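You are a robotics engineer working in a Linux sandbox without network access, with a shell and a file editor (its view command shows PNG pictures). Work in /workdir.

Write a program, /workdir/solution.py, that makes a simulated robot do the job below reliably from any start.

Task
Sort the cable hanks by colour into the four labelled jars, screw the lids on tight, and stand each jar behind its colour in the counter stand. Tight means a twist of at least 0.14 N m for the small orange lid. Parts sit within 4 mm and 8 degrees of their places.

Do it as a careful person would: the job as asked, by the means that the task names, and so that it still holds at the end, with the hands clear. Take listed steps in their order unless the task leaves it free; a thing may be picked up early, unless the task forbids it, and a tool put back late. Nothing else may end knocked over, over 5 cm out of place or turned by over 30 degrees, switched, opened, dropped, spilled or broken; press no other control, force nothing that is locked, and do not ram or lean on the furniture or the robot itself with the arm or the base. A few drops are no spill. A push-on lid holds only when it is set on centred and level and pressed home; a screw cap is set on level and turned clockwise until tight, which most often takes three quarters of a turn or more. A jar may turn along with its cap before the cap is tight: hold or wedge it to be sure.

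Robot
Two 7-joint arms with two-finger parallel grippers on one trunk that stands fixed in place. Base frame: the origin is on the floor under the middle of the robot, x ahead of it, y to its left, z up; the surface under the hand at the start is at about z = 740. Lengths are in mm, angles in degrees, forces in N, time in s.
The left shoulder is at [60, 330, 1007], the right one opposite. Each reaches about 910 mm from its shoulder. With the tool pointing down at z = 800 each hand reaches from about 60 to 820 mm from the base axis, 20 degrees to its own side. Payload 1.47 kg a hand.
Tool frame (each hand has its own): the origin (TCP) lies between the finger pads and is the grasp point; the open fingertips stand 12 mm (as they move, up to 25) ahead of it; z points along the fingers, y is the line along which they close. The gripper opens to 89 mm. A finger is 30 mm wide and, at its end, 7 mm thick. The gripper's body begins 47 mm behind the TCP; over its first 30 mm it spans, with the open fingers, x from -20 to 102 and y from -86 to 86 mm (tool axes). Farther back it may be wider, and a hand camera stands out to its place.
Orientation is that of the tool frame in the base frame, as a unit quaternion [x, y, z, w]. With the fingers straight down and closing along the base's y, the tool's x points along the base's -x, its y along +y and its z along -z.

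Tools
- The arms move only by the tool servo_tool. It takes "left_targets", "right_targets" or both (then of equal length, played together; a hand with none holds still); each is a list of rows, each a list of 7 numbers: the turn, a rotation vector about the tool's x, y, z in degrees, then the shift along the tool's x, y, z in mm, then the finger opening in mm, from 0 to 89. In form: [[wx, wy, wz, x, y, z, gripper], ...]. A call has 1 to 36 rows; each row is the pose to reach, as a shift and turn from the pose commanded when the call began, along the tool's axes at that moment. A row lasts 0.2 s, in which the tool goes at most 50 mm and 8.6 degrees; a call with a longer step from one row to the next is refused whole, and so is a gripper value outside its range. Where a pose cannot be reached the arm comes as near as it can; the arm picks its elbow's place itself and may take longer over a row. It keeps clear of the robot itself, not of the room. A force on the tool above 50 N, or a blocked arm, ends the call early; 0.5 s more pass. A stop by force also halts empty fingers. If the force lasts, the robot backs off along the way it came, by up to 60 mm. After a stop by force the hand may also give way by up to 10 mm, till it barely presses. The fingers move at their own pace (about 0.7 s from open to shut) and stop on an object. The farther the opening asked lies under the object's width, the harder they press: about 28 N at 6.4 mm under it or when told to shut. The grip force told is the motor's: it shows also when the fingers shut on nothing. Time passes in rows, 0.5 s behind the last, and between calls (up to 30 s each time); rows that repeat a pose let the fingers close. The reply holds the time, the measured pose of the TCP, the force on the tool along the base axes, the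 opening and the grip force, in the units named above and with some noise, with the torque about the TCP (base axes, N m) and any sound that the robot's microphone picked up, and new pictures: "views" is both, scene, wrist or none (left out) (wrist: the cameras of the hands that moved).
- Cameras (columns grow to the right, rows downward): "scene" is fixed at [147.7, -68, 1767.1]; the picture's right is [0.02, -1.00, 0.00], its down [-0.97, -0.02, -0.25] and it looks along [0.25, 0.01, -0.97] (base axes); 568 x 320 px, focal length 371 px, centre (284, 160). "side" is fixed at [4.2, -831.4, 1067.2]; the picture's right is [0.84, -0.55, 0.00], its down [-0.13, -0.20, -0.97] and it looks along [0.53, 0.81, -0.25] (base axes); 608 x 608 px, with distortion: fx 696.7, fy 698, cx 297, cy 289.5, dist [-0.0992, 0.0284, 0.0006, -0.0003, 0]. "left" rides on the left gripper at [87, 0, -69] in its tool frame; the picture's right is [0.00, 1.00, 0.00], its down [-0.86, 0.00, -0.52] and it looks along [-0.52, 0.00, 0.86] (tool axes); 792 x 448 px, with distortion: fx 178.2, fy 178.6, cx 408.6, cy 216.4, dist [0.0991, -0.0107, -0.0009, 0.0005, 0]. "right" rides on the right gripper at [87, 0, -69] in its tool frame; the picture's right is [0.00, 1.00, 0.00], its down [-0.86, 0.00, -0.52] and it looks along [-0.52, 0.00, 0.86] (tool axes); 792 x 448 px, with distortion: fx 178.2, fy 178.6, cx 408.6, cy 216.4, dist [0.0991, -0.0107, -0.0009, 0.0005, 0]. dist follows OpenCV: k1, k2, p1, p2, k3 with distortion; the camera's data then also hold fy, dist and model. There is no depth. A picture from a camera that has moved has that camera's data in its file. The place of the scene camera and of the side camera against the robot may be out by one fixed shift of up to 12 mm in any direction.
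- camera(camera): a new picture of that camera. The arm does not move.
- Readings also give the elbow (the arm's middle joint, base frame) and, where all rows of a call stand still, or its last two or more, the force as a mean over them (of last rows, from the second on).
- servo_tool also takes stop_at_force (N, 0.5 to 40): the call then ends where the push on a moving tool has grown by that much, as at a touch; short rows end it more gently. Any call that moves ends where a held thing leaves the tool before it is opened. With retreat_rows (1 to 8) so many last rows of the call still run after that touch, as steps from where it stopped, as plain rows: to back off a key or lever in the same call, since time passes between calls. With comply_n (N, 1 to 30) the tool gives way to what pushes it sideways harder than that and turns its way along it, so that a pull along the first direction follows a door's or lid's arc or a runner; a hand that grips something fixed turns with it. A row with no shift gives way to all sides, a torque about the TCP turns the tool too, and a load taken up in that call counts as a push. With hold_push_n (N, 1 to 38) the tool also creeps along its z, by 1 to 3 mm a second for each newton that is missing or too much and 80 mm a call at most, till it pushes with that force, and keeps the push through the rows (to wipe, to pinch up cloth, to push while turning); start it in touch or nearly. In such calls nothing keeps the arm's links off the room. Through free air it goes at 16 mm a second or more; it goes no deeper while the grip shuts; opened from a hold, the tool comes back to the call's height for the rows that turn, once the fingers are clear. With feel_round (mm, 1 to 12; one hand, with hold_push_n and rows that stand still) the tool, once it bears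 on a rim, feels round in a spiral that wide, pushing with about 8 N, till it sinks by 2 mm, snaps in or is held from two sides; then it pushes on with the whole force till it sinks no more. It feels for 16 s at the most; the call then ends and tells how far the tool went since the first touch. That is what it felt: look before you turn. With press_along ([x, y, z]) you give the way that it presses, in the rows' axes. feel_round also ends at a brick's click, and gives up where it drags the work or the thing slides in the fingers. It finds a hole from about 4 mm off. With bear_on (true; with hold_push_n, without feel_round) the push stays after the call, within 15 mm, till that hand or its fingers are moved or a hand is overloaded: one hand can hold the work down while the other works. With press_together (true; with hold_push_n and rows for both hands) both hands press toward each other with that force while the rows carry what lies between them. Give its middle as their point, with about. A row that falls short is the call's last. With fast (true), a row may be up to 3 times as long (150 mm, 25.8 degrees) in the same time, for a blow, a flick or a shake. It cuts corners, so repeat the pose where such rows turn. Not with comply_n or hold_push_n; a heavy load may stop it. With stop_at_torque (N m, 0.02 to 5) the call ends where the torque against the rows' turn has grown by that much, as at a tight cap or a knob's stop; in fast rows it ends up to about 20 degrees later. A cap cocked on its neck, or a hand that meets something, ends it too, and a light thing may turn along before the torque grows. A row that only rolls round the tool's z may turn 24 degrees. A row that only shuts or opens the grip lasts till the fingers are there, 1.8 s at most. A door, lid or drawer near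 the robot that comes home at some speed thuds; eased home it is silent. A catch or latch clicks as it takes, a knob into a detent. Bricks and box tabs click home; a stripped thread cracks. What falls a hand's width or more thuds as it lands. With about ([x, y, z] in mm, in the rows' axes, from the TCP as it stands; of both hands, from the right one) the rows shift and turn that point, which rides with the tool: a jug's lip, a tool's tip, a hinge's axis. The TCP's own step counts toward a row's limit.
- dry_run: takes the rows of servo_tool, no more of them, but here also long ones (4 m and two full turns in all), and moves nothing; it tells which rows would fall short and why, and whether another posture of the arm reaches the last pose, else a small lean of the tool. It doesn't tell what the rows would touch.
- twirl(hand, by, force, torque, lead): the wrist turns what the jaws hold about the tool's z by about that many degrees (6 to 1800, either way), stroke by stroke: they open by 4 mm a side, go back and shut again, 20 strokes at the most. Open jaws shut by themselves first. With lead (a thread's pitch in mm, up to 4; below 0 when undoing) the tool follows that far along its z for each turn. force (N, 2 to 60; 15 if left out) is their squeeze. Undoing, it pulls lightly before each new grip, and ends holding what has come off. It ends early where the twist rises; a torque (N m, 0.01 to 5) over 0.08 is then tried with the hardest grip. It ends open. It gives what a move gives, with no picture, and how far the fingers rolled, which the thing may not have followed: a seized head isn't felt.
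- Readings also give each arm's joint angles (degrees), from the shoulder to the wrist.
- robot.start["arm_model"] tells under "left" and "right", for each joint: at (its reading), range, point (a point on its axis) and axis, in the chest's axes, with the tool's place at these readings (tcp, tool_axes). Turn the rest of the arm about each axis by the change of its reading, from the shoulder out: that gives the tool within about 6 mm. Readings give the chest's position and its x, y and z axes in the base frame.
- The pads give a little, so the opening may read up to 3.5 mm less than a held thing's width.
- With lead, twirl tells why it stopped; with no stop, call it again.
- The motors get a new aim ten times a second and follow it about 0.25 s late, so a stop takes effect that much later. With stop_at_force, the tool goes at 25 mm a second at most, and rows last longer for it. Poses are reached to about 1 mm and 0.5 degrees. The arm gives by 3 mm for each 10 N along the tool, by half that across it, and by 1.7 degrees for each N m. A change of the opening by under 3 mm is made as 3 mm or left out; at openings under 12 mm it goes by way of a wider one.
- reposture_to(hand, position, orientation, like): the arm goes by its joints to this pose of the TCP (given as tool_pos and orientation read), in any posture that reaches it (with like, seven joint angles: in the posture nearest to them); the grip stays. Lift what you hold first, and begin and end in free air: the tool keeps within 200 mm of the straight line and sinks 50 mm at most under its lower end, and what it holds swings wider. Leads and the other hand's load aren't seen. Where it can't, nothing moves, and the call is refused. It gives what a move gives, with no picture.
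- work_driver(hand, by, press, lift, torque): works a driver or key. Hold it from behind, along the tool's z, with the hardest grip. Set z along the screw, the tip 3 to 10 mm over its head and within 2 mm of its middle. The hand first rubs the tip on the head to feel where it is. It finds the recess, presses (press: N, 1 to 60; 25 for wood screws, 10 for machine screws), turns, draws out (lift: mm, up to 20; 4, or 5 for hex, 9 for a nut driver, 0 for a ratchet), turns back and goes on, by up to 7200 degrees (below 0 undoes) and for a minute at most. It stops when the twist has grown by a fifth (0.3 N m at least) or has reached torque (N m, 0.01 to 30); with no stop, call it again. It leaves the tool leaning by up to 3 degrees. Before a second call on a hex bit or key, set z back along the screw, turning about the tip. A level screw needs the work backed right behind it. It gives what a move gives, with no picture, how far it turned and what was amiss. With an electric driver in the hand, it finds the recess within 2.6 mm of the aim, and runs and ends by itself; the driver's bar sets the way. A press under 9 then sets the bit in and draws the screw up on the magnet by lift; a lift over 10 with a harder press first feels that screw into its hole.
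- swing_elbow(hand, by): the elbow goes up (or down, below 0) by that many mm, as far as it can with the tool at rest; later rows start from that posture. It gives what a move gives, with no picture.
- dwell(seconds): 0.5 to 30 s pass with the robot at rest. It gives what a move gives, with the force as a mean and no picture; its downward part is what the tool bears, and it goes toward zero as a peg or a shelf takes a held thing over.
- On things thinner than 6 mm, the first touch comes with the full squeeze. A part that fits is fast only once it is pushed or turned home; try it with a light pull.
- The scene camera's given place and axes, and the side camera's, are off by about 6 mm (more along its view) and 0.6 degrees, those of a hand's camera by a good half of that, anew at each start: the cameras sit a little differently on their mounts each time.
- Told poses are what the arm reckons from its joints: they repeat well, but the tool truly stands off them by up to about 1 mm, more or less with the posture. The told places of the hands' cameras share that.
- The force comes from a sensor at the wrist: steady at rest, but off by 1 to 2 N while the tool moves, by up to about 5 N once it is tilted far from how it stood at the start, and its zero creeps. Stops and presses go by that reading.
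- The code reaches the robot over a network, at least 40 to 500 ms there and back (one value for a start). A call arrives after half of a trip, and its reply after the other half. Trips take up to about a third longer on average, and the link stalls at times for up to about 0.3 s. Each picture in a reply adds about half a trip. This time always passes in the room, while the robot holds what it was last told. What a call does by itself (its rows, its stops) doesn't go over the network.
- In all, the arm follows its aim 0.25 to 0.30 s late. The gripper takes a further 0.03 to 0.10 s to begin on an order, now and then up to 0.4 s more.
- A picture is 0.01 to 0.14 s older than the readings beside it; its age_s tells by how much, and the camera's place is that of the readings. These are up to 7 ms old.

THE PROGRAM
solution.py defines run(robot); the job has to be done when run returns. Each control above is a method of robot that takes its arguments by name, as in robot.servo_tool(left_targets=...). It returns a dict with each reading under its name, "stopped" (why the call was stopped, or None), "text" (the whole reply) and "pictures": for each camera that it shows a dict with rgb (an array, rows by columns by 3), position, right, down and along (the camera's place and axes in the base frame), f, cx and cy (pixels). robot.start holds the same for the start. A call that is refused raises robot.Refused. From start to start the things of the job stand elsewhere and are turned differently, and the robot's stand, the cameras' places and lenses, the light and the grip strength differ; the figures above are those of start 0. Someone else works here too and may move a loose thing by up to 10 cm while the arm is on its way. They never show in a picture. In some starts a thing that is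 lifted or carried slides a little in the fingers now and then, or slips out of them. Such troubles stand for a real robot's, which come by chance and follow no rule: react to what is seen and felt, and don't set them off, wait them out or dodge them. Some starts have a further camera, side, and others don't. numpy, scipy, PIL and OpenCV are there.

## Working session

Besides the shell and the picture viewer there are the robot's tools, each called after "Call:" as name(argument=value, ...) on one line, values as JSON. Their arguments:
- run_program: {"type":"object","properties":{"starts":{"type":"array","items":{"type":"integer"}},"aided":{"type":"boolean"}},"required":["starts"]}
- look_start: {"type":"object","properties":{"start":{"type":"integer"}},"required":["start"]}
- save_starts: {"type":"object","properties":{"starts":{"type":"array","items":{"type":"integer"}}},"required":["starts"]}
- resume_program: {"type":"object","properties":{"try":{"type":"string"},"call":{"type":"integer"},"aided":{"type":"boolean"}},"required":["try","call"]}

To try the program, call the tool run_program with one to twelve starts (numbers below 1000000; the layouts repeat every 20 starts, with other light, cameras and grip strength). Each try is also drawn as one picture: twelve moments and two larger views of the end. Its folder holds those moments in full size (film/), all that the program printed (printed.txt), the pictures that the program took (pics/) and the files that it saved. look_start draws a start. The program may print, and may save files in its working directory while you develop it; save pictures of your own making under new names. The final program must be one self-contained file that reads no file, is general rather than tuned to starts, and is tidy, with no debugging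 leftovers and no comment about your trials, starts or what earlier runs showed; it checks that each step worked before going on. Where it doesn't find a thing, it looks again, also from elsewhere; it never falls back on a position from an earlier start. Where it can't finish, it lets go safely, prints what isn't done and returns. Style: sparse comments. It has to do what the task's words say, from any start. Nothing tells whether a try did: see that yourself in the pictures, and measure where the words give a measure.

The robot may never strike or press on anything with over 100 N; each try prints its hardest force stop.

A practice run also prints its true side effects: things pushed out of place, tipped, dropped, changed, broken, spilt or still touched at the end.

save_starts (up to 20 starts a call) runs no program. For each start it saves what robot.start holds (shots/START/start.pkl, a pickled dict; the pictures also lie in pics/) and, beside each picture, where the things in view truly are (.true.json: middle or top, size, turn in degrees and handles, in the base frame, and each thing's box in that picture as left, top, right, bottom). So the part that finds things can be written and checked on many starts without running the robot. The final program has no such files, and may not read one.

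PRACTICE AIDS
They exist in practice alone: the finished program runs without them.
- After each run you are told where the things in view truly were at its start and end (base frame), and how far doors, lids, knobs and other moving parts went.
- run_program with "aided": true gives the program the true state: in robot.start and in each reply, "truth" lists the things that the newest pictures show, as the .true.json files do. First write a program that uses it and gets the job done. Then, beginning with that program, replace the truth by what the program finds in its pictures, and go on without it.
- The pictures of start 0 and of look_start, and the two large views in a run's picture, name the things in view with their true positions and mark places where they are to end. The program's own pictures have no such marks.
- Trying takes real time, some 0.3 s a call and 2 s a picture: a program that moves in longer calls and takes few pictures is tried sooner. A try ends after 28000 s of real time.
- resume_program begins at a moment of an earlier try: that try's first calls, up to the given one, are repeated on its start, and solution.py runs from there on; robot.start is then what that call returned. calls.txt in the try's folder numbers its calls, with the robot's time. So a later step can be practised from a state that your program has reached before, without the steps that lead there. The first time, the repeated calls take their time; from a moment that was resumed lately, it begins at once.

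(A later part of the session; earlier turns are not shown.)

```bash
cd /workdir && cat src/p1.py
```

```text
"""Sort cable hanks into their jars, screw the lids on and stand the jars in the counter stand.

A pose is (x, y, z, heading, tilt): the hand's camera side faces the heading, and the fingers
are swung from straight down toward the heading by the tilt.
"""
from contextlib import suppress
from dataclasses import dataclass
from functools import cached_property

import cv2
import numpy as np
from scipy.ndimage import gaussian_filter1d
from scipy.optimize import least_squares, linear_sum_assignment
from scipy.spatial.transform import Rotation

COLOURS = ('white', 'pink', 'green', 'blue')
TABLE, MAT = 740.0, 748.0
HANKS_PER_JAR, HANK_LEVEL = 2, MAT + 16
JAR_RADIUS, JAR_RIM = 27.5, MAT + 140
LID_RADIUS, LID_HEIGHT, LID_WIDTHS = 29.5, 16.0, (54, 62)
STAND_HALF, STAND_TOP, STAND_FLOOR = np.array([39.0, 155.0]), MAT + 31, MAT + 8
CAPPED_TOP, PLACED_TOP = MAT + 143, STAND_FLOOR + 143
HOLE_RADIUS, HOLES = 28.5, np.array([(0.0, 114), (0, 38), (0, -38), (0, -114)])
MAT_SPAN, BENCH_SPAN = np.array([(-266, -395), (45, 395)]), np.array([(-305, -520), (70, 520)])
TABLE_SPAN = np.array([(-305, -660), (200, 660)])
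SIDE_LIMIT = 645.0
TRAVEL, REST = JAR_RIM + 100, JAR_RIM + 150
CAMERA = np.array([87.0, 0, -69])
HOME_JOINTS = (0, -42, 0, 138, 0, 83, 0)


class Trouble(Exception):
    """A step did not go as intended."""


class OutOfReach(Trouble):
    """No arm has a clear way there."""


class Refusal(Trouble):
    """The robot turned a call down."""


class FellShort(Trouble):
    """An arm stopped short of its aim in free air."""


def unit(heading):
    angle = np.radians(heading)
    return np.stack([np.cos(angle), np.sin(angle)], -1)


def bearing(vector):
    return np.degrees(np.arctan2(vector[..., 1], vector[..., 0]))


def wrap(angle, around=0.0):
    return (angle - around + 180) % 360 - 180 + around


def length(vector):
    return np.linalg.norm(vector, axis=-1)


def grid(*axes):
    return np.stack(np.meshgrid(*axes, indexing='ij'), -1).reshape(-1, len(axes)).astype(float)


def turned(offsets, angle):
    return offsets @ np.array([unit(angle), unit(angle + 90)])


def lifted(xy, z):
    xy = np.asarray(xy, float)
    return np.stack(np.broadcast_arrays(xy[..., 0], xy[..., 1], z), -1)


def make_pose(xy, z, heading, tilt=0.0):
    xy = np.asarray(xy, float)
    return np.stack(np.broadcast_arrays(xy[..., 0], xy[..., 1], z, heading, tilt), -1)


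def at_height(pose, z):
    return make_pose(pose[..., :2], z, pose[..., 3], pose[..., 4])


def pose_distance(first, second):
    apart = first - second
    return np.hypot(length(apart[..., :3]), 3 * length(wrap(apart[..., 3:])))


def looking_down(xy, heading, tilt):
    """A pose from which the hand's camera looks steeply into a jar, past the fingers."""
    ahead = unit(tilt) @ CAMERA[[0, 2]] + 210 * np.tan(np.radians(np.maximum(tilt - 20, -3)))
    return make_pose(xy - ahead[..., None] * unit(heading), TRAVEL + 15, heading, tilt)


def tool_axes(pose):
    (ch, sh), (ct, st) = np.moveaxis(unit(pose[..., 3]), -1, 0), np.moveaxis(unit(pose[..., 4]), -1, 0)
    columns = [(ch * ct, sh * ct, st), (sh, -ch, 0 * ch), (ch * st, sh * st, -ct)]
    return np.stack([np.stack(column, -1) for column in columns], -1)


def hand_outline(opening):
    """Points on the outside of the gripper and its camera, in the tool frame."""
    tip, knee_y, knee_z = (np.interp(opening, (25, 59, 89), values)
                           for values in ((25, 20, 12), (63, 76, 86), (-45, -55, -70)))
    pad = opening / 2
    finger = [(pad + 7, tip), (pad + 10, tip - 20), (pad + 13, tip - 40),
              ((pad + 13 + knee_y) / 2, (tip - 40 + knee_z) / 2), (knee_y, knee_z)]
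    half = [(x, y, z) for x in (-15, 0, 15) for y, z in finger]
    half += [(x, y, z) for x in (-20, 33) for y, z in ((15, -47), (52, -60), (52, -110), (25, -150))]
    half += [(-55, 17, -82), (-55, 17, -120), (60, 12, -95), (77, 15, -77), (100, 15, -65), (110, 15, -85)]
    return np.vstack([half, np.multiply(half, (1, -1, 1))])


@dataclass(eq=False)
class Hank:
    colour: str
    xy: np.ndarray
    heading: float


@dataclass(eq=False)
class Jar:
    colour: str
    xy: np.ndarray = None
    lid: np.ndarray = None
    hanks: int = 0
    turned: float = 0.0
    tight: bool = False
    placed: bool = False


@dataclass
class Lid:
    """A lid as seen from close by. The top and the axis are those of the side that faces up."""
    top: np.ndarray
    axis: np.ndarray
    upturned: bool

    @property
    def level(self):
        return not self.upturned and length(self.axis[:2]) < 0.08


@dataclass
class Load:
    """A thing in a hand, and the pose in which it was taken."""
    thing: object
    origin: np.ndarray


class World:
    """What is known of the bench. A lid is given by the middle of its top."""

    def __init__(self):
        self.stand, self.angle = None, 0.0
        self.holes, self.jars = {}, {colour: Jar(colour) for colour in COLOURS}
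        self.lids, self.hanks = [], []

    def at(self, offsets):
        return self.stand + turned(np.asarray(offsets, float), self.angle)

    def offset(self, points):
        return turned(points[..., :2] - self.stand, -self.angle)

    def floor(self, xy):
        offset = self.offset(xy)
        return np.where(np.all((offset > MAT_SPAN[0] - 25) & (offset < MAT_SPAN[1] + 25), -1), MAT, TABLE)

    def standing(self):
        return [jar for jar in self.jars.values() if jar.xy is not None]

    def posts(self, but=None):
        """Loose things as upright cylinders (x, y, radius, top), leaving out the thing at `but`."""
        things = [(jar.xy, [(*jar.xy, LID_RADIUS, JAR_RIM if jar.lid is None else jar.lid[2])])
                  for jar in self.standing()]
        things += [(lid[:2], [(*lid[:2], LID_RADIUS, lid[2])]) for lid in self.lids]
        things += [(hank.xy, [(*hank.xy + s * unit(hank.heading), 12, HANK_LEVEL + 4) for s in range(-44, 45, 22)])
                   for hank in self.hanks]
        kept = [post for xy, posts in things if but is None or length(xy - but[:2]) > 10 for post in posts]
        return np.array(kept).reshape(-1, 4)

    def clearance(self, points, posts):
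        """Distance from points to the posts, the stand, the board behind it and the room's sides."""
        offset, z = self.offset(points), points[..., 2]
        beside = np.abs(offset) - STAND_HALF
        stand = length(np.maximum(np.concatenate([beside, z[..., None] - STAND_TOP], -1), 0))
        board = np.maximum(75 + 0.3 * (z - MAT) - offset[..., 0], np.abs(offset[..., 1]) - 300)
        gap = np.minimum.reduce([stand, board, SIDE_LIMIT - np.abs(offset[..., 1])])
        for x, y, radius, top in posts:
            out = np.hypot(points[..., 0] - x, points[..., 1] - y) - radius
            gap = np.minimum(gap, np.hypot(np.maximum(out, 0), np.maximum(z - top, 0)))
        return gap


class Rig:
    """The robot, with its latest readings."""

    def __init__(self, robot):
        self.robot, self.state, self.world = robot, robot.start, World()
        self.arms = [Arm(self, 'left'), Arm(self, 'right')]
        self.arms[0].other, self.arms[1].other = self.arms[::-1]

    def call(self, name, **arguments):
        try:
            self.state = getattr(self.robot, name)(**arguments)
        except self.robot.Refused as refusal:
            raise Refusal(f'{name} refused: {refusal}')
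        return self.state['stopped']


class Arm:
    LINK_RADII, HAND_RADII = np.array([70, 70, 70, 70, 70, 65, 60, 52, 42]), np.array([115, 145, 85])
    LINK_MARGIN = 88

    def __init__(self, rig, name):
        self.rig, self.name, self.other = rig, name, None
        self.side = 1 if name == 'left' else -1
        self.opening, self.load, self.shunned = 89.0, None, np.zeros((0, 5))
        model, chest = rig.state['arm_model'][name], np.array(rig.state['chest position'])
        self.zero, self.limits = np.array(model['at']), np.array(model['range'])
        self.limits[[1, 2, 3, 5]] = (-85, 110), (-125, 125), (25, 178), (-70, 150)
        self.points, self.tcp = np.array(model['point']) + chest, np.array(model['tcp']) + chest
        self.axes = np.array(model['axis']) / length(np.array(model['axis']))[:, None]
        self.frame = np.array(model['tool_axes']).T
        self.shoulder = self.points[0, :2]

    def read(self, key):
        return np.array(self.rig.state[f'{self.name}_{key}'], float)

    @property
    def rotation(self):
        return Rotation.from_quat(self.read('orientation')).as_matrix()

    @property
    def pose(self):
        position, axes = self.read('tool_pos'), self.rotation
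        heading = wrap(bearing(axes[:, 1]) + 90, self.radial(position))
        return np.array([*position, heading, np.degrees(np.arctan2(axes[:2, 2] @ unit(heading), -axes[2, 2]))])

    def radial(self, place):
        return bearing(place[..., :2] - self.shoulder)

    def chain(self, joints):
        """Tool position and axes, and each joint's point and axis, for rows of joint angles."""
        turn, shift = np.tile(np.eye(3), (len(joints), 1, 1)), np.zeros((len(joints), 3))
        points, axes = [], []
        for point, axis, angle in zip(self.points, self.axes, (joints - self.zero).T):
            points.append(turn @ point + shift)
            axes.append(turn @ axis)
            turn = turn @ Rotation.from_rotvec(np.outer(angle, axis), degrees=True).as_matrix()
            shift = points[-1] - turn @ point
        return turn @ self.tcp + shift, turn @ self.frame, np.stack(points, 1), np.stack(axes, 1)

    def follow(self, joints, poses, rounds=3):
        """The joint angles that the servo reaches next, its miss, and points along the links."""
        wanted = tool_axes(poses)
        for _ in range(rounds):
            tcp, frame, points, axes = self.chain(joints)
            spin = Rotation.from_matrix(wanted @ frame.transpose(0, 2, 1)).as_rotvec()
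            error = np.hstack([poses[:, :3] - tcp, 200 * spin])
            jacobian = np.concatenate([np.cross(axes, tcp[:, None] - points), 200 * axes], 2)
            normal = jacobian.transpose(0, 2, 1) @ jacobian + 25 * np.eye(6)
            step = (jacobian @ np.linalg.solve(normal, error[..., None]))[..., 0]
            joints = joints + np.degrees(step / np.maximum(1, np.abs(step).max(1, keepdims=True) / 0.4))
        return joints, length(error), self.links(points)

    @staticmethod
    def links(points):
        shoulder, upper, elbow, wrist, flange = (points[:, i] for i in (1, 2, 3, 5, 6))
        return np.stack([*np.linspace(shoulder, upper, 4), *np.linspace(elbow, wrist, 4), flange], 1)

    def spheres(self, with_hand=True):
        tcp, frame, points, _ = self.chain(self.read('joint angles')[None])
        hand = tcp + np.array([(0, 0, -10), (0, 0, -75), (90, 0, -80)]) @ frame[0].T
        return np.vstack([self.links(points)[0], hand[:3 * with_hand]])

    def rate(self, paths, opening, but=None, others=None):
        """Scores paths by their room to obstacles and joint limits (-inf: unfit); gives the links at their ends."""
        world, outline, count = self.rig.world, hand_outline(opening), len(paths)
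        posts = world.posts(but)
        bases = [(*arm.shoulder, 65, arm.points[0, 2] + 60) for arm in (self, self.other)]
        others = self.other.spheres() if others is None else others
        others = np.broadcast_to(others, (count, *others.shape[-2:]))
        radii = np.r_[self.LINK_RADII, np.zeros(len(outline))]
        sizes = np.tile(np.r_[self.LINK_RADII, self.HAND_RADII][:others.shape[1]], (len(radii), 1))
        sizes[:9, :9] += self.LINK_MARGIN
        joints, links = np.tile(self.read('joint angles'), (count, 1)), np.zeros((count, 9, 3))
        paths, live = np.concatenate([np.tile(self.pose, (count, 1, 1)), paths], 1), np.arange(count)
        room, slack, (effort, mishaps) = np.full(count, 25.0), np.full(count, 35.0), np.zeros((2, count))
        for leg in range(1, paths.shape[1]):
            first, change = paths[:, leg - 1], paths[:, leg] - paths[:, leg - 1]
            span = np.maximum(length(change[:, :3]) / 50, length(change[:, 3:]) / 12)
            effort += span
            for part in np.linspace(0, 1, int(span.max()) + 2)[1:]:
                if not len(live):
                    break
                poses = first[live] + part * change[live]
                joints[live], miss, links[live] = self.follow(joints[live], poses)
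                hand = poses[:, None, :3] + outline @ tool_axes(poses).transpose(0, 2, 1)
                body = np.concatenate([links[live], hand], 1)
                gap = world.clearance(body, posts)
                gap = np.minimum(gap, (length(body[:, :, None] - others[live, None]) - sizes).min(2))
                gap[:, 6:] = np.minimum(gap[:, 6:], world.clearance(body[:, 6:], bases))
                gap = np.minimum(gap - radii, 10 * (body[..., 2] - radii - TABLE + 1))
                inside = np.minimum(joints[live] - self.limits[:, 0], self.limits[:, 1] - joints[live]).min(1)
                room[live] = np.minimum(room[live], gap.min(1))
                slack[live] = np.minimum(slack[live], np.where(miss < 3, inside, 0))
                mishaps[live] = np.maximum(mishaps[live], (pose_distance(poses[:, None], self.shunned) < 35).sum(1))
                live = live[(room[live] > 2) & (slack[live] > 5)]
        scores = np.full(count, -np.inf)
        scores[live] = np.log((room[live] - 1.5) / 23.5 * slack[live] / 35)
        return scores - effort / 60 - 2.5 * mishaps - (joints[:, 2] / 90) ** 2, links

    def routes(self, goals, height=TRAVEL):
        """Paths that rise, swing round the shoulder and go down to each list of goals."""
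        goals = np.array(goals, float)
        goals[..., 3] += (wrap(goals[:, 0, 3], self.radial(goals[:, 0])) - goals[:, 0, 3])[:, None]
        start = self.pose
        up = np.tile(at_height(start, max(start[2], height)), (len(goals), 1))
        over = at_height(goals[:, 0], np.maximum(goals[:, 0, 2], height))
        middle = (up + over) / 2
        reach = (length(up[:, :2] - self.shoulder) + length(over[:, :2] - self.shoulder)) / 2
        middle[:, :2] = self.shoulder + reach[:, None] * unit((self.radial(up) + self.radial(over)) / 2)
        return np.concatenate([np.stack([up, middle, over], 1), goals], 1)

    def plan(self, goals, opening, but=None, height=TRAVEL, cost=0.0, others=None):
        """The best of several lists of goals, as (score, index, path)."""
        paths = self.routes(goals, height)
        scores = self.rate(paths, opening, but, others)[0] - cost
        best = int(np.argmax(scores))
        return scores[best], best, paths[best]

    def servo(self, rows, **options):
        return self.rig.call('servo_tool', **{f'{self.name}_targets': np.asarray(rows, float).tolist()}, **options)

    def rows(self, poses):
        axes = self.rotation
        turns = Rotation.from_matrix(axes.T @ tool_axes(poses)).as_rotvec(degrees=True)
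        shifts = (poses[:, :3] - self.read('tool_pos')) @ axes
        return np.c_[turns, shifts, np.full(len(poses), self.opening)]

    def go(self, *path, opening=None, step=45.0, touch=None):
        """Moves through poses. With `touch` it ends where it meets that force, and tells whether it did."""
        if opening is not None:
            self.opening = opening
        poses = [self.pose]
        for goal in path:
            change = goal - poses[-1]
            rows = max(length(change[:3]) / step, length(change[3:]) / 7.5)
            if rows > 0.1 or goal is path[-1]:
                poses += list(np.linspace(poses[-1], goal, int(rows) + 2)[1:])
        for first in range(1, len(poses), 36):
            part = np.array(poses[first:first + 36])
            stopped = self.servo(self.rows(part), **({'stop_at_force': touch} if touch else {}))
            self.check_load()
            if stopped and touch:
                return True
            miss = self.pose - part[-1]
            if stopped or length(miss[:3]) > 8 or max(abs(wrap(miss[3])), abs(miss[4])) > 4:
                self.shun()
                raise Trouble(stopped) if stopped else FellShort(f'the {self.name} arm fell short')
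        return False

    def shun(self):
        self.shunned = np.vstack([self.shunned, self.pose])

    def lower(self, pose, leeway):
        """Goes down gently to a pose, where nothing should be in the way."""
        if self.go(pose, touch=6, step=5) and self.pose[2] > pose[2] + leeway:
            self.shun()
            raise Trouble(f'the {self.name} hand met something on its way down')

    def check_load(self):
        if self.load and self.read('gripper_width') < 8:
            self.load = None
            raise Trouble(f'something slipped out of the {self.name} hand')

    def settle(self, pose):
        """Goes to a pose in free air, and corrects what a contact before it has left."""
        self.go(pose)
        if length(self.pose[:3] - pose[:3]) > 0.8:
            self.go(pose)

    def fingers(self, opening):
        self.opening = opening
        self.servo([[0, 0, 0, 0, 0, 0, opening]])
        return float(self.read('gripper_width'))

    def feel(self, **options):
        """Force and torque at rest."""
        self.servo([[0, 0, 0, 0, 0, 0, self.opening]] * 3, **options)
        return np.array([self.read('force'), self.read('ft_torque')])

    def rest_pose(self):
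        x, y = self.rig.world.stand
        return make_pose((max(330, x - 220), y + self.side * 490), REST, 0.0)

    def rest_joints(self):
        return self.follow(np.array([HOME_JOINTS], float), self.rest_pose()[None], 25)[0][0]

    def unwind(self):
        """Goes to the rest pose by the joints, into the plain elbow-up posture."""
        goal = self.rest_pose()
        stopped = self.rig.call('reposture_to', hand=self.name, position=goal[:3].tolist(),
                                orientation=Rotation.from_matrix(tool_axes(goal)).as_quat().tolist(),
                                like=self.rest_joints().tolist())
        self.check_load()
        if stopped:
            raise Trouble(stopped)

    def resting(self):
        return pose_distance(self.pose, self.rest_pose()) < 15

    def rest(self):
        if self.resting():
            return
        if self.pose[2] < REST - 5:
            with suppress(FellShort):
                self.go(at_height(self.pose, REST))
        try:
            self.unwind()
        except Refusal:
            score, _, path = self.plan([[self.rest_pose()]], 70, self.pose, REST, others=self.other.spheres(False))
            with suppress(FellShort):
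                self.go(*(path if np.isfinite(score) else path[:2]))
            self.unwind()
```

```bash
cd /workdir && cat src/p2.py
```

```text
RING = lifted(unit(np.arange(0.0, 360, 5)), 0)
CABLE_CHROMA = np.array([(-0.01, -0.02), (0.16, 0.04), (-0.24, -0.09), (-0.06, 0.12)])


class View:
    """A picture with its camera, and the maps that the searches use. The mat's grey is scaled to 60."""

    def __init__(self, picture, mount=np.zeros(6), grey=60.0):
        self.picture = picture
        self.remount(mount)
        self.rgb = (picture['rgb'] * (60 / grey)).astype(np.float32)
        red, green, blue = cv2.split(self.rgb)
        self.red, self.seen = red, np.ones_like(red)
        self.glow = red - 1.1 * np.maximum(green, blue) - np.maximum(blue - green, 0)
        self.orange = np.clip(10 * self.glow / (red + 30) - 1, 0, 1)
        self.pale_orange = np.clip(20 * self.glow / (red + 30) - 0.5, 0, 1)

    @cached_property
    def chroma(self):
        red, green, blue = cv2.split(np.log(cv2.GaussianBlur(self.rgb, (0, 0), 0.7) + 1))
        return np.dstack([red - green, blue - green])

    @cached_property
    def tints(self):
        """For each pixel, which of the four colours it shows."""
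        light, vivid = self.rgb.max(2), length(self.chroma) > 0.09
        hues = [vivid & (light > 45) & (np.abs(wrap(bearing(self.chroma) - hue)) < 33) for hue in (25, 197, 113)]
        return np.dstack([~vivid & (light > 100), *hues]).astype(np.float32)

    @cached_property
    def cable(self):
        return self.tints.max(2) * (self.rgb.max(2) > 85)

    def remount(self, mount):
        """Corrects the camera's told place by a shift and a turn along its own axes."""
        axes = np.array([self.picture[key] for key in ('right', 'down', 'along')], float)
        self.position = self.picture['position'] + mount[:3] @ axes
        self.axes = Rotation.from_rotvec(mount[3:], degrees=True).as_matrix() @ axes

    def project(self, points):
        lens = self.picture
        x, y, z = np.moveaxis((points - self.position) @ self.axes.T, -1, 0)
        x, y = x / np.maximum(z, 1), y / np.maximum(z, 1)
        k1, k2, p1, p2, k3 = lens.get('dist', np.zeros(5))
        r = np.minimum(x * x + y * y, 6)
        radial = 1 + r * (k1 + r * (k2 + r * k3))
        x, y = x * radial + p2 * r + 2 * x * (p1 * y + p2 * x), y * radial + p1 * r + 2 * y * (p1 * y + p2 * x)
        pixels = np.stack([lens['cx'] + lens['f'] * x, lens['cy'] + lens.get('fy', lens['f']) * y], -1)
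        return np.where(z[..., None] > 1, np.clip(pixels, -5000, 5000), -5000)

    def sample(self, image, points, outside=0.0):
        pixels = self.project(points).astype(np.float32).reshape(-1, points.shape[-2], 2)
        values = cv2.remap(image, pixels, None, cv2.INTER_LINEAR, borderValue=outside)
        return values.reshape(points.shape[:-1] + image.shape[2:])

    def hide(self, points):
        """Marks what lies behind a convex thing as unseen."""
        points = points[(points - self.position) @ self.axes[2] > 10]
        if len(points):
            cv2.fillConvexPoly(self.seen, cv2.convexHull(self.project(points).astype(np.int32)), 0)

    def pixel_size(self, point):
        return length(point - self.position) / self.picture['f']


def field(low, high, step):
    return np.stack(np.meshgrid(*map(np.arange, low, high, (step, step)), indexing='ij'), -1).astype(float)


def square(centre, reach, step):
    return field(centre[:2] - reach, centre[:2] + reach + step / 2, step)


def fuse(views, name, points):
    """One of the views' maps at the points, with more weight on the nearer views."""
    weights = [view.sample(view.seen, points) * (300 / length(points - view.position)) ** 3 for view in views]
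    total = sum(weight.T * view.sample(getattr(view, name), points).T for view, weight in zip(views, weights))
    return (total / np.maximum(sum(weights), 0.2).T).T


def match(image, inside, outside):
    return cv2.filter2D(image, -1, inside / inside.sum() - outside / outside.sum(), borderType=cv2.BORDER_CONSTANT)


def peaks(score, cells, least, spacing):
    """Indices of the score's peaks, best first."""
    score, found = score.copy(), []
    while score.max() > least:
        found.append(np.unravel_index(score.argmax(), score.shape))
        score[length(cells - cells[found[-1]]) < spacing] = least
    return found


def fit_circle(view, image, centre, radius, depth=0.0, spread=(0.01, 0.01), reach=9.0):
    """Fits the outline of a short cylinder, bright in the image, whose top lies near the centre.

    Its height and tilt may differ by the spread. Gives its top, its axis and the share of the outline that fits.
    """
    centre, frame, total = np.array(centre, float), np.eye(3), np.zeros(6)
    stiffness = 1 / np.array([50, 50, spread[0], spread[1], spread[1], 0.15]) ** 2
    pixel = view.pixel_size(centre)
    for reach in (reach, 4, 2.5):
        axis, normals = frame[2], RING @ frame
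        edge = radius * normals - depth * np.outer(normals @ (view.position - centre) > radius, axis)
        steps = np.arange(-reach - 2 * pixel, reach + 2 * pixel, pixel / 6)
        profiles = view.sample(image, centre + edge[:, None] + steps[:, None] * normals[:, None], np.nan)
        fall = np.nan_to_num(-6 * gaussian_filter1d(profiles, 3, order=1))[:, 12:-12]
        offsets, sharp = steps[12 + fall.argmax(1)], fall.max(1) > 8
        rays = centre + edge - view.position
        across = normals - np.outer((normals * rays).sum(1) / (rays @ axis), axis)
        rows = np.c_[across, np.radians(np.cross(edge, across))[:, :2], np.ones(len(edge))]
        noise, change = 0.4 * pixel * length(across), np.zeros(6)
        for slack in (8, 4, 2, 1.4, 1, 1):
            weights = sharp / (1 + ((offsets - rows @ change) / noise / slack) ** 2) ** 2 / noise ** 2 / 8
            change = np.linalg.solve(rows.T * weights @ rows + np.diag(stiffness),
                                     rows.T * weights @ offsets - stiffness * total)
        total[:5] += change[:5]
        centre += change[:3]
        frame = Rotation.from_rotvec([*change[3:5], 0], degrees=True).apply(frame)
    return centre, frame[2], np.mean(sharp & (np.abs(offsets - rows @ change) < 1.5 * noise))


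def fit_lid(view, top, **options):
    return fit_circle(view, view.glow, top, LID_RADIUS, LID_HEIGHT, **options)


def is_hollow(view, top, axis):
    """Whether a lid shows a dark inner wall within a bright rim."""
    ring = RING - np.outer(RING @ axis, axis)
    far = ring[ring @ (view.position - top) < 0]
    red = view.sample(view.red, top + np.arange(21.0, 30)[:, None, None] * far)
    return np.median(red[:4].min(0) / (red[5:].max(0) + 1e-3)) < 0.8


def fit_hole(view, top, **options):
    return fit_circle(view, -view.red, top, HOLE_RADIUS, **options)


def find_stand(views):
    """The stand's rough middle and angle, and how well it matches."""
    cells = field((250, -500), (950, 500), 4)
    orange, options = fuse(views, 'orange', lifted(cells, STAND_TOP)), []
    for angle in np.arange(-30.0, 31, 3):
        local = turned(square(np.zeros(2), 180, 4), -angle)
        beside, hole = (np.abs(local) - STAND_HALF).max(-1), length(local[..., None, :] - HOLES).min(-1)
        score = match(orange, (beside < 0) & (hole > HOLE_RADIUS), (hole < 18) | (np.abs(beside - 15) < 9))
        options.append((cells[np.unravel_index(score.argmax(), score.shape)], angle, score.max()))
    return max(options, key=lambda option: option[2])


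def find_lids(views, cells, height):
    """Tops of the lids at about this height."""
    orange, distance = fuse(views, 'pale_orange', lifted(cells, height)), length(square(np.zeros(2), 44, 2))
    disc, halo = distance < 25, np.abs(distance - 39) < 5
    score = match(orange, disc, halo) * (cv2.filter2D(orange, -1, disc / disc.sum()) > 0.6)
    lids = []
    for index in peaks(score, cells, 0.2, 45):
        fits = [fit_lid(view, lifted(cells[index], height), spread=(6, 3)) for view in views]
        tops = [top for top, _, share in fits if share > 0.45 and abs(top[2] - height) < 16]
        if len(tops) > 1:
            lids.append(np.median(tops, 0))
    return lids


def rim_score(view, cells):
    """How clearly a jar's rim and thread show as rings over each cell, and how much of them is seen."""
    light, size = np.log(cv2.GaussianBlur(view.rgb.mean(2), (0, 0), 0.6) + 10), cells.shape[:2]
    light[view.seen < 1] = np.nan
    score, count, local = np.zeros(size), np.zeros(size), square(np.zeros(2), 32, 1)
    for radius, height in ((24.9, JAR_RIM - 1), (26.3, JAR_RIM - 7.5)):
        flat = view.sample(light, lifted(cells, height), np.nan)
        slopes = np.dstack(np.gradient(cv2.GaussianBlur(flat, (5, 5), 0.7)))
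        edges = np.nan_to_num(unit(2 * bearing(slopes)) / (1 + 0.015 ** 2 / (length(slopes)[..., None] ** 2 + 1e-9)))
        band = np.exp(-((length(local) - radius) / 2) ** 2)
        for edge, across in zip(cv2.split(edges), cv2.split(unit(2 * bearing(local)))):
            score += cv2.filter2D(edge, -1, across * band / band.sum(), borderType=cv2.BORDER_CONSTANT) / 4
        flat = np.pad(flat, 30, constant_values=np.nan)
        for way in unit(np.arange(0, 360, 7.5)):
            shifts = np.round(30 + np.outer(radius + np.array([-2.2, 0, 2.2]), way)).astype(int)
            inner, ring, outer = (flat[i:i + size[0], j:j + size[1]] for i, j in shifts)
            ridge = np.clip(np.minimum(ring - outer, ring - inner + 0.03) / 0.08, -0.3, 1)
            score += np.nan_to_num(ridge) / 192
            count += np.isfinite(ridge) / 96
    return cv2.GaussianBlur(score, (0, 0), 0.7), count


def find_rims(views, cells, least):
    """Middles of the open jars, best first. The cells are a millimetre apart."""
    total, weights = np.zeros(cells.shape[:2]), np.zeros(cells.shape[:2])
    for view in views:
        slope = length(cells - view.position[:2]) / (view.position[2] - JAR_RIM)
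        near = np.ix_((slope < 1.3).any(1), (slope < 1.3).any(0))
        if min(near[0].size, near[1].size) > 5:
            score, count = rim_score(view, cells[near])
            weight = np.exp(-slope[near] ** 2) * count ** 2
            total[near] += weight * score
            weights[near] += weight
    score, rims = total / np.maximum(weights, 0.5), []
    for index in peaks(score, cells, least, 50):
        weight = np.maximum(score - 0.7 * score[index], 0) * (length(cells - cells[index]) < 4)
        rims.append(np.tensordot(weight, cells, 2) / weight.sum())
    return rims


def band_votes(view, xy, others):
    """How much of each colour the near side of a jar's label shows."""
    toward = view.position[:2] - xy
    around = xy + JAR_RADIUS * unit(bearing(toward) + np.arange(-60, 61, 4))
    points = lifted(around, MAT + np.arange(38.0, 62, 2)[:, None])
    rays = view.position - points
    clear = view.sample(view.seen, points)
    for other in others:
        part = np.clip(((other - points[..., :2]) * rays[..., :2]).sum(-1) / length(rays[..., :2]) ** 2,
                       0, (CAPPED_TOP - points[..., 2]) / rays[..., 2])
        clear *= length(points[..., :2] + part[..., None] * rays[..., :2] - other) > LID_RADIUS
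    facing = np.clip((length(toward) - 45) / 60, 0, 1) * (250 / length(rays[0, 0])) ** 2
    return facing * (view.sample(view.tints, points) * clear[..., None]).mean((0, 1))


def assign(votes):
    """Gives each row of votes a colour of its own."""
    votes = np.reshape(votes, (-1, len(COLOURS)))
    rows, columns = linear_sum_assignment(votes / (votes.sum(1, keepdims=True) + 0.05), maximize=True)
    return {COLOURS[column]: row for row, column in zip(rows, columns)}


def find_hanks(views, cells):
    """Hanks that lie on the cells, which are 2 mm apart."""
    cable, angles, scores = fuse(views, 'cable', lifted(cells, HANK_LEVEL)), np.arange(0.0, 180, 10), []
    for angle in angles:
        along, across = np.moveaxis(np.abs(turned(square(np.zeros(2), 58, 2), -angle)), -1, 0)
        scores.append(match(cable, (along < 52) & (across < 9), (along < 48) & (np.abs(across - 23) < 5)))
    hanks = []
    for index in peaks(np.max(scores, 0), cells, 0.33, 12):
        hank = fit_hank(views, cells[index], angles[np.argmax([score[index] for score in scores])])
        if hank and not any(np.all(np.abs(turned(hank.xy - other.xy, -other.heading)) < (45, 12)) for other in hanks):
            hanks.append(hank)
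    return hanks


def fit_hank(views, xy, heading):
    """The hank whose orange tie is near this place, if there is one."""
    local, spots, weights = field((-28, -16), (29, 17), 1), [], []
    points = lifted(xy + turned(local, heading), HANK_LEVEL + 4)
    for view in views:
        tie = cv2.GaussianBlur(view.sample(np.maximum(view.glow, 0), points), (0, 0), 1.5)
        peak = np.unravel_index(tie.argmax(), tie.shape)
        weight = np.maximum(tie - tie[peak] / 2, 0) * (length(local - local[peak]) < 14)
        pixel = view.pixel_size(points[peak])
        if tie[peak] > 12 and (weight > 0).sum() < 260 and pixel < 3 and view.sample(view.seen, points)[peak] > 0.9:
            spots.append(np.tensordot(weight, points, 2)[:2] / weight.sum())
            weights.append((tie[peak] / pixel) ** 3)
    if not spots:
        return None
    xy, local = np.average(spots, 0, weights), field((-56, -16), (57, 17), 1)
    points = lifted(xy + turned(local, heading), HANK_LEVEL)
    along, across = np.moveaxis(local, -1, 0)
    cable = fuse(views, 'cable', points)
    if min(cable[:50].mean(), cable[-50:].mean()) < 0.1:
        return None
    heading += np.degrees((cable * along * across).sum() / (cable * along ** 2).sum())
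    chroma = np.vstack([view.sample(view.chroma, points)[
        (view.sample(view.cable * view.seen * (view.picture['rgb'].max(2) < 248), points) > 0.8) & (np.abs(along) > 10)]
        for view in views if view.pixel_size(points[0, 0]) < 3.2])
    if len(chroma) > 30:
        return Hank(COLOURS[np.argmin(length(CABLE_CHROMA - np.median(chroma, 0)))], xy, heading)
    return None


class Eyes:
    """Keeps the world up to date from the hands' cameras."""

    def __init__(self, rig):
        self.rig, self.world = rig, rig.world
        self.mounts = {arm: np.zeros(6) for arm in rig.arms}
        self.greys = dict.fromkeys(rig.arms, 60.0)

    def shoot(self, arm):
        """A picture, with the points of the hand that block it."""
        outline = hand_outline(max(arm.read('gripper_width'), 40))
        outline = np.vstack([outline[(outline[:, 0] < 20) & (outline[:, 2] > -75)] + (4, 0, 2),
                             grid((33,), (-60, 60), (-55,)), grid((32,), (-32, 32), (25,))[:2 * bool(arm.load)]])
        picture = self.rig.robot.camera(camera=arm.name)['pictures'][arm.name]
        return arm, picture, arm.read('tool_pos') + outline @ arm.rotation.T

    def develop(self, arm, picture, hand):
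        view = View(picture, self.mounts[arm], self.greys[arm])
        view.hide(hand)
        return view

    def look(self, arm):
        return self.develop(*self.shoot(arm))

    def orient(self, pictures):
        self.world.stand, self.world.angle, score = find_stand([View(picture) for picture in pictures])
        return score > 0.35

    def calibrate(self, shots):
        """Finds each camera's colour cast and true mount, from the mat, the holes and the lids."""
        world = self.world
        views = [self.develop(*shot) for shot in shots]
        world.stand, world.angle, _ = find_stand(views)
        mat = lifted(world.at(grid(np.arange(-240, -50, 8), np.arange(-260, 261, 8))), MAT)
        owners = [self.rig.arms.index(shot[0]) for shot in shots]
        for index, arm in enumerate(self.rig.arms):
            greys = [view.sample(view.rgb, mat)[view.sample(view.seen, mat) > 0.9]
                     for view, owner in zip(views, owners) if owner == index]
            self.greys[arm] = self.greys[arm] / 60 * np.median(np.vstack(greys), 0)
        views = [self.develop(*shot) for shot in shots]
        lids = np.reshape(self.loose_lids(views), (-1, 3))[:, :2]
        state = np.r_[np.zeros(16), world.stand, world.angle, lids.ravel()]
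        spread = np.r_[(4, 4, 6, 0.35, 0.35, 0.35) * 2, np.ones(4)]

        def marks(x):
            return np.vstack([lifted(x[16:18] + turned(HOLES, x[18]), STAND_TOP),
                              lifted(x[19:].reshape(-1, 2), MAT + LID_HEIGHT)])

        def errors(x, sights):
            misses = [x[:16] / spread, (x[16:] - state[16:]) / 50]
            for view, owner, good, pixels in sights:
                view.remount(x[6 * owner:6 * owner + 6])
                points = marks(x) + lifted(x[12 + 2 * owner:14 + 2 * owner], 0)
                misses.append((view.project(points) - pixels)[good].ravel() / 0.3)
            return np.concatenate(misses)

        for reach in (13, 6):
            sights = []
            for view, owner in zip(views, owners):
                view.remount(state[6 * owner:6 * owner + 6])
                tops, _, shares = zip(*[(fit_hole if index < len(HOLES) else fit_lid)(view, mark, reach=reach)
                                        for index, mark in enumerate(marks(state))])
                sights.append((view, owner, np.array(shares) > 0.7, view.project(np.array(tops))))
            state = least_squares(errors, state, loss='soft_l1', f_scale=2, args=(sights,)).x
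        self.mounts = dict(zip(self.rig.arms, state[:12].reshape(2, 6)))
        world.stand, world.angle = state[16:18], state[18]

    def bench(self, step, span=BENCH_SPAN):
        corners = self.world.at(grid(*span.T))
        return field(corners.min(0), corners.max(0), step)

    def loose_lids(self, views):
        return [lid for lid in find_lids(views, self.bench(2, TABLE_SPAN), MAT + LID_HEIGHT)
                if np.any(np.abs(self.world.offset(lid)) > STAND_HALF)]

    def read_stand(self, views):
        """Finds the hole behind each colour's label."""
        world, votes = self.world, []
        for hole in HOLES:
            face = world.at(hole + grid((-STAND_HALF[0],), np.arange(-24, 25, 2)))
            face = lifted(face, STAND_TOP - np.arange(3.0, 24, 2)[:, None])
            votes.append(fuse([v for v in views if world.offset(v.position)[0] < -140], 'tints', face).mean((0, 1)))
        names = assign(votes)
        if sum(np.argmax(votes, 0)[COLOURS.index(colour)] == row and votes[row][COLOURS.index(colour)] > 0.04
               for colour, row in names.items()) >= len(COLOURS) - 1:
            world.holes = {colour: HOLES[row] for colour, row in names.items()}

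    def take_stock(self, shots):
        """Finds all things anew. Gives the jars that it missed; they keep their last known places."""
        world = self.world
        if not world.holes:
            self.calibrate(shots)
        views = [self.develop(*shot) for shot in shots]
        if not world.holes:
            self.read_stand(views)
        shifts = [top[:2] - hole for hole in world.at(HOLES) for view in views
                  for top, _, share in [fit_hole(view, lifted(hole, STAND_TOP))] if share > 0.75]
        if len(shifts) > 2:
            world.stand = world.stand + np.median(shifts, 0)
        spots = [(lid[:2], lid) for lid in find_lids(views, self.bench(2), CAPPED_TOP + 5)]
        spots += [(rim, None) for rim in find_rims(views, self.bench(1), 0.2)
                  if all(length(rim - xy) > 50 for xy, _ in spots)]
        spots = spots[:len(COLOURS)]
        votes = [sum(band_votes(view, xy, [other for other, _ in spots if other is not xy]) for view in views)
                 + [jar.xy is not None and length(jar.xy - xy) < 12 for jar in world.jars.values()]
                 for xy, _ in spots]
        names = assign(votes)
        for colour, jar in world.jars.items():
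            jar.xy, jar.lid = spots[names[colour]] if colour in names else (jar.xy, jar.lid)
            jar.placed = (jar.lid is not None and colour in world.holes and abs(jar.lid[2] - PLACED_TOP) < 11
                          and length(world.offset(jar.lid) - world.holes[colour]) < 6)
        for view in views:
            self.hide_jars(view)
        world.lids = self.loose_lids(views)
        world.hanks = find_hanks(views, self.bench(2))
        return [jar for jar in world.standing() if jar.colour not in names]

    def hide_jars(self, view):
        for jar in self.world.standing():
            view.hide(np.vstack([lifted(jar.xy, z) + LID_RADIUS * RING for z in (MAT, CAPPED_TOP)]))

    def see_hank(self, arm, hank):
        """Checks that a hank still lies where it did, and refines its place."""
        view = self.look(arm)
        self.hide_jars(view)
        for found in find_hanks([view], square(hank.xy, 80, 2)):
            turn = wrap(2 * (found.heading - hank.heading)) / 2
            if found.colour == hank.colour and length(found.xy - hank.xy) < 16 and abs(turn) < 10:
                hank.xy, hank.heading = found.xy, hank.heading + turn
                return
        raise Trouble(f'the {hank.colour} hank has moved')

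    def see_lid(self, arm, top):
        """The lid whose top is expected here. In the hand it may have slid down."""
        view, slides = self.look(arm), np.array((0, 8, 16) if arm.load else (0,))
        fits = [fit_lid(view, top - (0, 0, slide), spread=(5, 5), reach=12) for slide in slides]
        top, axis, share = fits[np.argmax([fit[2] for fit in fits] - slides / 100)]
        if share < (0.22 if arm.load else 0.4):
            raise Trouble('the lid is not where it was')
        return Lid(top, axis, not arm.load and is_hollow(view, top, axis))

    def see_jar(self, arm, jar):
        """Checks that a jar still stands where it did, and refines its place."""
        view = self.look(arm)
        if jar.lid is None:
            found = find_rims([view], square(jar.xy, 50, 1), 0.25)
        else:
            found = [top[:2] for top, _, share in [fit_lid(view, lifted(jar.xy, jar.lid[2]))] if share > 0.4]
        if not found or length(found[0] - jar.xy) > 12:
            raise Trouble(f'the {jar.colour} jar has moved')
        jar.xy = found[0]
```

```bash
cd /workdir && sed -n 1,300p src/p3.py
```

```text
class Job:
    STATIONS = ((-110, 150), (-190, 290), (-50, 300), (-210, 60))
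    HANK_GRIP_ALONG, HANK_GRIP_HEIGHT, HANK_BELOW_GRIP, HANK_HOVER = 47.0, 31.0, 19.0, JAR_RIM + 130
    HOLD_HEIGHT, HOLD_TILT, HOLD_AHEAD = MAT + 67, 80.0, 6.0
    SCREW_HEIGHT, STROKE, THREAD_PITCH, TIGHT = JAR_RIM + 10, 90.0, 3.3, 0.22
    LID_CARRY, OVER_STAND = JAR_RIM + 58, STAND_TOP - MAT + 20
    MAT_SPOTS = grid(np.arange(-225, -79, 20), np.arange(-250, 251, 25))

    def __init__(self, robot):
        self.rig = Rig(robot)
        self.world, self.arms, self.eyes = self.rig.world, self.rig.arms, Eyes(self.rig)
        self.setbacks, self.patience, self.surveyed, self.dice = 0, 24, False, np.random.default_rng(0)

    def run(self):
        world, jars = self.world, self.world.jars.values()
        self.find_bench()
        if not self.persist(self.sort_hank, lambda: not world.hanks and min(j.hanks for j in jars) >= HANKS_PER_JAR):
            if world.hanks or self.loaded() or len(world.standing()) < len(COLOURS):
                return
        if self.persist(self.cap_jar, lambda: all(jar.tight for jar in jars)):
            self.persist(self.stand_jar, lambda: all(jar.placed for jar in jars))

    def loaded(self):
        return [arm for arm in self.arms if arm.load]

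    def find_bench(self):
        robot = self.rig.robot
        pictures = robot.start['pictures'].values()
        for arm in self.arms:
            arm.go(at_height(arm.pose, max(arm.pose[2], TRAVEL + 70)))
        for shift in (0, -70, 140, 70):
            if self.eyes.orient(pictures):
                break
            for arm in self.arms:
                arm.go(arm.pose + (shift, 0, 0, 0, 0))
            pictures = [robot.camera(camera=name)['pictures'][name] for name in ('left', 'right', 'scene')]
        else:
            self.world.stand = None
            raise Trouble('the stand was not found')
        for arm in self.arms:
            arm.unwind()

    def persist(self, step, finished):
        """Repeats a step until a fresh survey shows it finished, recovering from trouble on the way."""
        self.setbacks = 0
        for _ in range(40):
            try:
                if self.setbacks:
                    self.recover()
                elif not self.world.holes or finished() and not self.surveyed:
                    self.survey()
                if finished():
                    return True
                self.surveyed = False
                step()
                self.setbacks = 0
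            except Trouble as trouble:
                print(f'Setback: {trouble}.')
                self.setbacks, self.patience = self.setbacks + 1, self.patience - 1
                if self.setbacks > 5 or self.patience < 0:
                    break
        return False

    def recover(self):
        self.withdraw()
        for arm in self.loaded():
            if self.setbacks > 2 or isinstance(arm.load.thing, Lid):
                self.put_back(arm)
        self.survey()

    def withdraw(self):
        """Takes both hands clear, the one that holds a jar from the side last."""
        for arm in sorted(self.arms, key=lambda a: a.pose[4]):
            if arm.load and isinstance(arm.load.thing, Jar):
                self.return_jar(arm)
            if not arm.load and not arm.opening:
                arm.fingers(min(89, arm.read('gripper_width') + 14))
            arm.rest()

    def put_back(self, arm):
        arm.go(*arm.routes([[arm.load.origin + (0, 0, 25, 0, 0)]], REST)[0])
        self.set_down(arm, arm.load.origin, min(89, arm.read('gripper_width') + 16))
        arm.rest()

    def set_down(self, arm, pose, opening):
        arm.go(at_height(arm.pose, pose[2] - 3), touch=3, step=4)
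        self.let_go(arm, opening)

    def finish(self):
        if self.world.stand is None:
            return
        for _ in range(3):
            with suppress(Trouble):
                self.withdraw()
                for arm in self.loaded():
                    self.put_back(arm)
                break

    def report(self):
        for jar in self.world.jars.values():
            if jar.hanks < HANKS_PER_JAR or any(hank.colour == jar.colour for hank in self.world.hanks):
                print(f'Not done: not all {jar.colour} hanks are known to be in their jar.')
            if not jar.tight:
                print(f'Not done: the lid of the {jar.colour} jar is not tight.')
            if not jar.placed:
                print(f'Not done: the {jar.colour} jar is not in the stand.')

    def survey(self):
        """Each hand turns on the spot over its half of the bench, and looks from elsewhere while a thing is missing."""
        shots = []
        for station in self.STATIONS:
            for arm in self.arms:
                shots += self.sweep(arm, station)
            for jar in self.eyes.take_stock(shots):
                self.confirm(jar)
            if self.all_found():
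                break
        if not self.world.holes:
            raise Trouble('the labels of the stand could not be read')
        if len(self.world.standing()) < len(COLOURS):
            raise Trouble('a jar is missing')
        self.surveyed = True

    def all_found(self):
        world, jars, held = self.world, self.world.standing(), [type(arm.load.thing) for arm in self.loaded()]
        lids = len(world.lids) + held.count(Lid) + sum(jar.lid is not None for jar in jars)
        hanks = len(world.hanks) + held.count(Hank) + sum(jar.hanks for jar in jars)
        return world.holes and min(len(jars), lids, hanks // HANKS_PER_JAR) >= len(COLOURS)

    def confirm(self, jar):
        """Looks straight down at the last known place of a jar, and forgets that place if it is empty."""
        headings, tilts = grid(np.arange(-180, 180, 30), (0, 15)).T
        arm, _, path = self.choose(looking_down(jar.xy, headings, tilts)[:, None], 89)
        arm.go(*path)
        try:
            self.eyes.see_jar(arm, jar)
        except Trouble:
            jar.xy, jar.lid, jar.placed = None, None, False

    def sweep(self, arm, station):
        ahead, aside, swing = grid((0, 30, 60), (-40, 0, 40), (-135, 135, -105, 105, -60, 60)).T
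        spots = self.world.at(np.c_[station[0] + ahead, arm.side * (station[1] + aside)])[:, None]
        goals = make_pose(spots, TRAVEL + 35, arm.radial(spots) + np.outer(swing, np.linspace(-1, 1, 4)))
        try:
            _, _, path = self.choose(goals, 89, [arm], cost=(ahead + abs(aside) - 2 * abs(swing) + 270) / 40)
        except OutOfReach:
            return [self.eyes.shoot(arm)]
        shots = []
        for leg in (path[:4], *path[4:, None]):
            arm.go(*leg)
            shots.append(self.eyes.shoot(arm))
        return shots

    def variety(self, count):
        """Random costs that make a retry differ from the attempt before it."""
        return self.dice.uniform(0, 0.5 * max(self.setbacks - 1, 0), count)

    def choose(self, goals, opening, arms=None, cost=0.0, **options):
        """The arm, the index and the path that best reach one of several lists of goals."""
        place, cost = goals[0, :, :2], cost + self.variety(len(goals))
        for arm in arms or sorted((a for a in self.arms if not a.load), key=lambda a: length(place - a.shoulder).max()):
            arm.other.rest()
            score, index, path = arm.plan(goals, opening, cost=cost, **options)
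            if score < -2.5 and not arm.resting():
                arm.rest()
                score, index, path = arm.plan(goals, opening, cost=cost, **options)
            if np.isfinite(score):
                return arm, index, path
        raise OutOfReach(f'no arm has a clear way to {place[-1].round()}')

    def grasp(self, arm, pose, widths, thing):
        arm.go(at_height(pose, pose[2] + 32))
        arm.lower(pose, 9 if isinstance(thing, Hank) else 4)
        self.close_on(arm, widths, Load(thing, pose.copy()))

    def close_on(self, arm, widths, load):
        width, arm.opening = arm.fingers(widths[0] - 8), 0
        if not widths[0] < width < widths[1]:
            raise Trouble(f'the {arm.name} hand did not close on what it reached for')
        arm.load = load

    def let_go(self, arm, opening):
        arm.load = None
        arm.fingers(opening)

    def sort_hank(self):
        world, loaded = self.world, self.loaded()
        if not loaded and not world.hanks:
            raise Trouble('a hank is missing')
        busy = max(self.arms, key=lambda arm: length(arm.pose - arm.rest_pose()))
        if loaded:
            hank = loaded[0].load.thing
        else:
            order = [(busy.side * v < 0, -u) for u, v in (world.offset(hank.xy) for hank in world.hanks)]
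            hank = world.hanks[sorted(range(len(order)), key=order.__getitem__)[self.setbacks // 2 % len(order)]]
        try:
            self.put_hank(loaded[0] if loaded else self.take_hank(hank))
        except OutOfReach:
            self.make_room(world.jars[hank.colour].xy if self.loaded() else hank.xy)

    def hank_grasp(self, hank, heading, tilt):
        """The fingers take the hank near its end and lean over it, so that it can be swung to hang straight down."""
        heading = heading + wrap(2 * (hank.heading - heading)) / 2
        xy = hank.xy + self.HANK_GRIP_ALONG * unit(heading)
        return make_pose(xy, self.world.floor(xy) + self.HANK_GRIP_HEIGHT, heading, tilt)

    def take_hank(self, hank):
        turn, tilt = grid((0, 180), (-35, -25, -15)).T
        goals = self.hank_grasp(hank, hank.heading + turn, tilt)[:, None]
        crowded = any(length(other.xy - hank.xy) < 52 for other in self.world.hanks if other is not hank)
        opening = 35 if crowded else 48
        arm, _, path = self.choose(goals, opening, but=hank.xy, cost=(tilt + 35) / 20)
        arm.go(*path[:-1], at_height(path[-1], JAR_RIM + 60), opening=opening)
        self.eyes.see_hank(arm, hank)
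        self.grasp(arm, self.hank_grasp(hank, *path[-1, 3:]), (8, 36), hank)
        self.world.hanks.remove(hank)
        arm.go(at_height(arm.pose, TRAVEL))
        return arm

    def put_hank(self, arm):
        hank, origin = arm.load.thing, arm.load.origin
        jar = self.world.jars[hank.colour]
        headings, tilts = grid(np.arange(-180, 180, 12), (15, 35)).T

        def entry(heading, z, aside=(0, 0)):
            offset = (aside[0] - self.HANK_BELOW_GRIP) * unit(heading) + aside[1] * unit(heading + 90)
            return make_pose(jar.xy + offset, z, heading, origin[4] + 90)

        low = JAR_RIM + 32
        goals = [looking_down(jar.xy, headings, tilts), entry(headings, self.HANK_HOVER), entry(headings, low)]
        _, _, path = self.choose(np.stack(goals, 1), 48, [arm], tilts / 40, but=jar.xy, height=TRAVEL + 15)
        arm.go(*path[:4])
        self.eyes.see_jar(arm, jar)
        heading = path[-1, 3]
        for aside in ((0, 0), (9, 0), (-9, 0), (0, 7), (0, -7), (18, 0), (-18, 0)):
            arm.go(entry(heading, self.HANK_HOVER, aside))
            if not arm.go(entry(heading, low, aside), touch=2.5, step=5) or arm.pose[2] < low + 8:
                break
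            arm.go(at_height(arm.pose, self.HANK_HOVER))
        else:
            raise Trouble(f'the hank does not go into the {jar.colour} jar')
        self.let_go(arm, 48)
        jar.hanks += 1
        arm.go(at_height(arm.pose, TRAVEL))

    def cap_jar(self):
        for arm in self.arms:
            arm.rest()
        jar, holder = self.prepare_hold()
        if jar.lid is None:
            self.bring_lid(jar)
        else:
            self.tighten(jar, holder)

    def prepare_hold(self):
        """Chooses a jar and the hand that will hold it. An open jar that stands awkwardly is shifted first."""
        pairs = [(jar, arm) for jar in self.world.standing() for arm in self.arms if not jar.tight]
        options = [self.best_hold(jar, holder, jar.xy[None]) for jar, holder in pairs]
        lidded = [option for option in options if option[1].lid is not None and np.isfinite(option[0])]
        if not lidded and all(option[0] < -2.2 for option in options):
            options += [self.best_hold(jar, holder, np.vstack([jar.xy, self.open_spots(jar.xy)]))
                        for jar, holder in pairs if jar.lid is None]
        for score, jar, holder, spot, _ in sorted(lidded or options, key=lambda option: -option[0]):
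            if np.isfinite(score):
                with suppress(OutOfReach):
                    if length(spot - jar.xy) > 1:
                        self.shift_jar(jar, spot)
                    return jar, holder
        raise OutOfReach('no jar can be held while its lid is turned')

    def hold_goals(self, spot, heading):
        place = spot - self.HOLD_AHEAD * unit(heading)
        return np.stack([looking_down(spot, heading, 15), make_pose(place, TRAVEL, heading, self.HOLD_TILT),
                         make_pose(place, self.HOLD_HEIGHT, heading, self.HOLD_TILT)], -2)

    def best_hold(self, jar, holder, spots):
        """How this hand best holds the jar at one of the spots while the other one turns its lid."""
        turner = holder.other
        index, swing = grid(range(len(spots)), np.r_[-100:-29:12, 30:101:12]).T
        spots = spots[index.astype(int)]
        heading, way = holder.radial(spots) + swing, length(spots - jar.xy)
        scores, links = holder.rate(holder.routes(self.hold_goals(spots, heading)), 80, jar.xy)
        scores -= way / 200 + 0.5 * (way > 1) + self.variety(len(way))
        fit = np.flatnonzero(np.isfinite(scores))
        if len(fit):
            goals = [make_pose(spots[fit], self.SCREW_HEIGHT, heading[fit] + way * self.STROKE) for way in (0.5, -0.5)]
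            scores[fit] += turner.rate(turner.routes(np.stack(goals, 1), TRAVEL + 20), 70, jar.xy, links[fit])[0]
        best = np.argmax(scores)
        return scores[best], jar, holder, spots[best], heading[best]

    def lid_grasp(self, top, heading, tilt=0.0):
        height = np.maximum(top[..., 2] + 7, self.world.floor(top) + 22)
        return make_pose(top[..., :2], height + abs(tilt) / 6, heading, tilt)

    def bring_lid(self, jar):
        """Takes the handiest lid and sets it on the jar."""
        lids, plans = self.world.lids, []
        if not lids:
```

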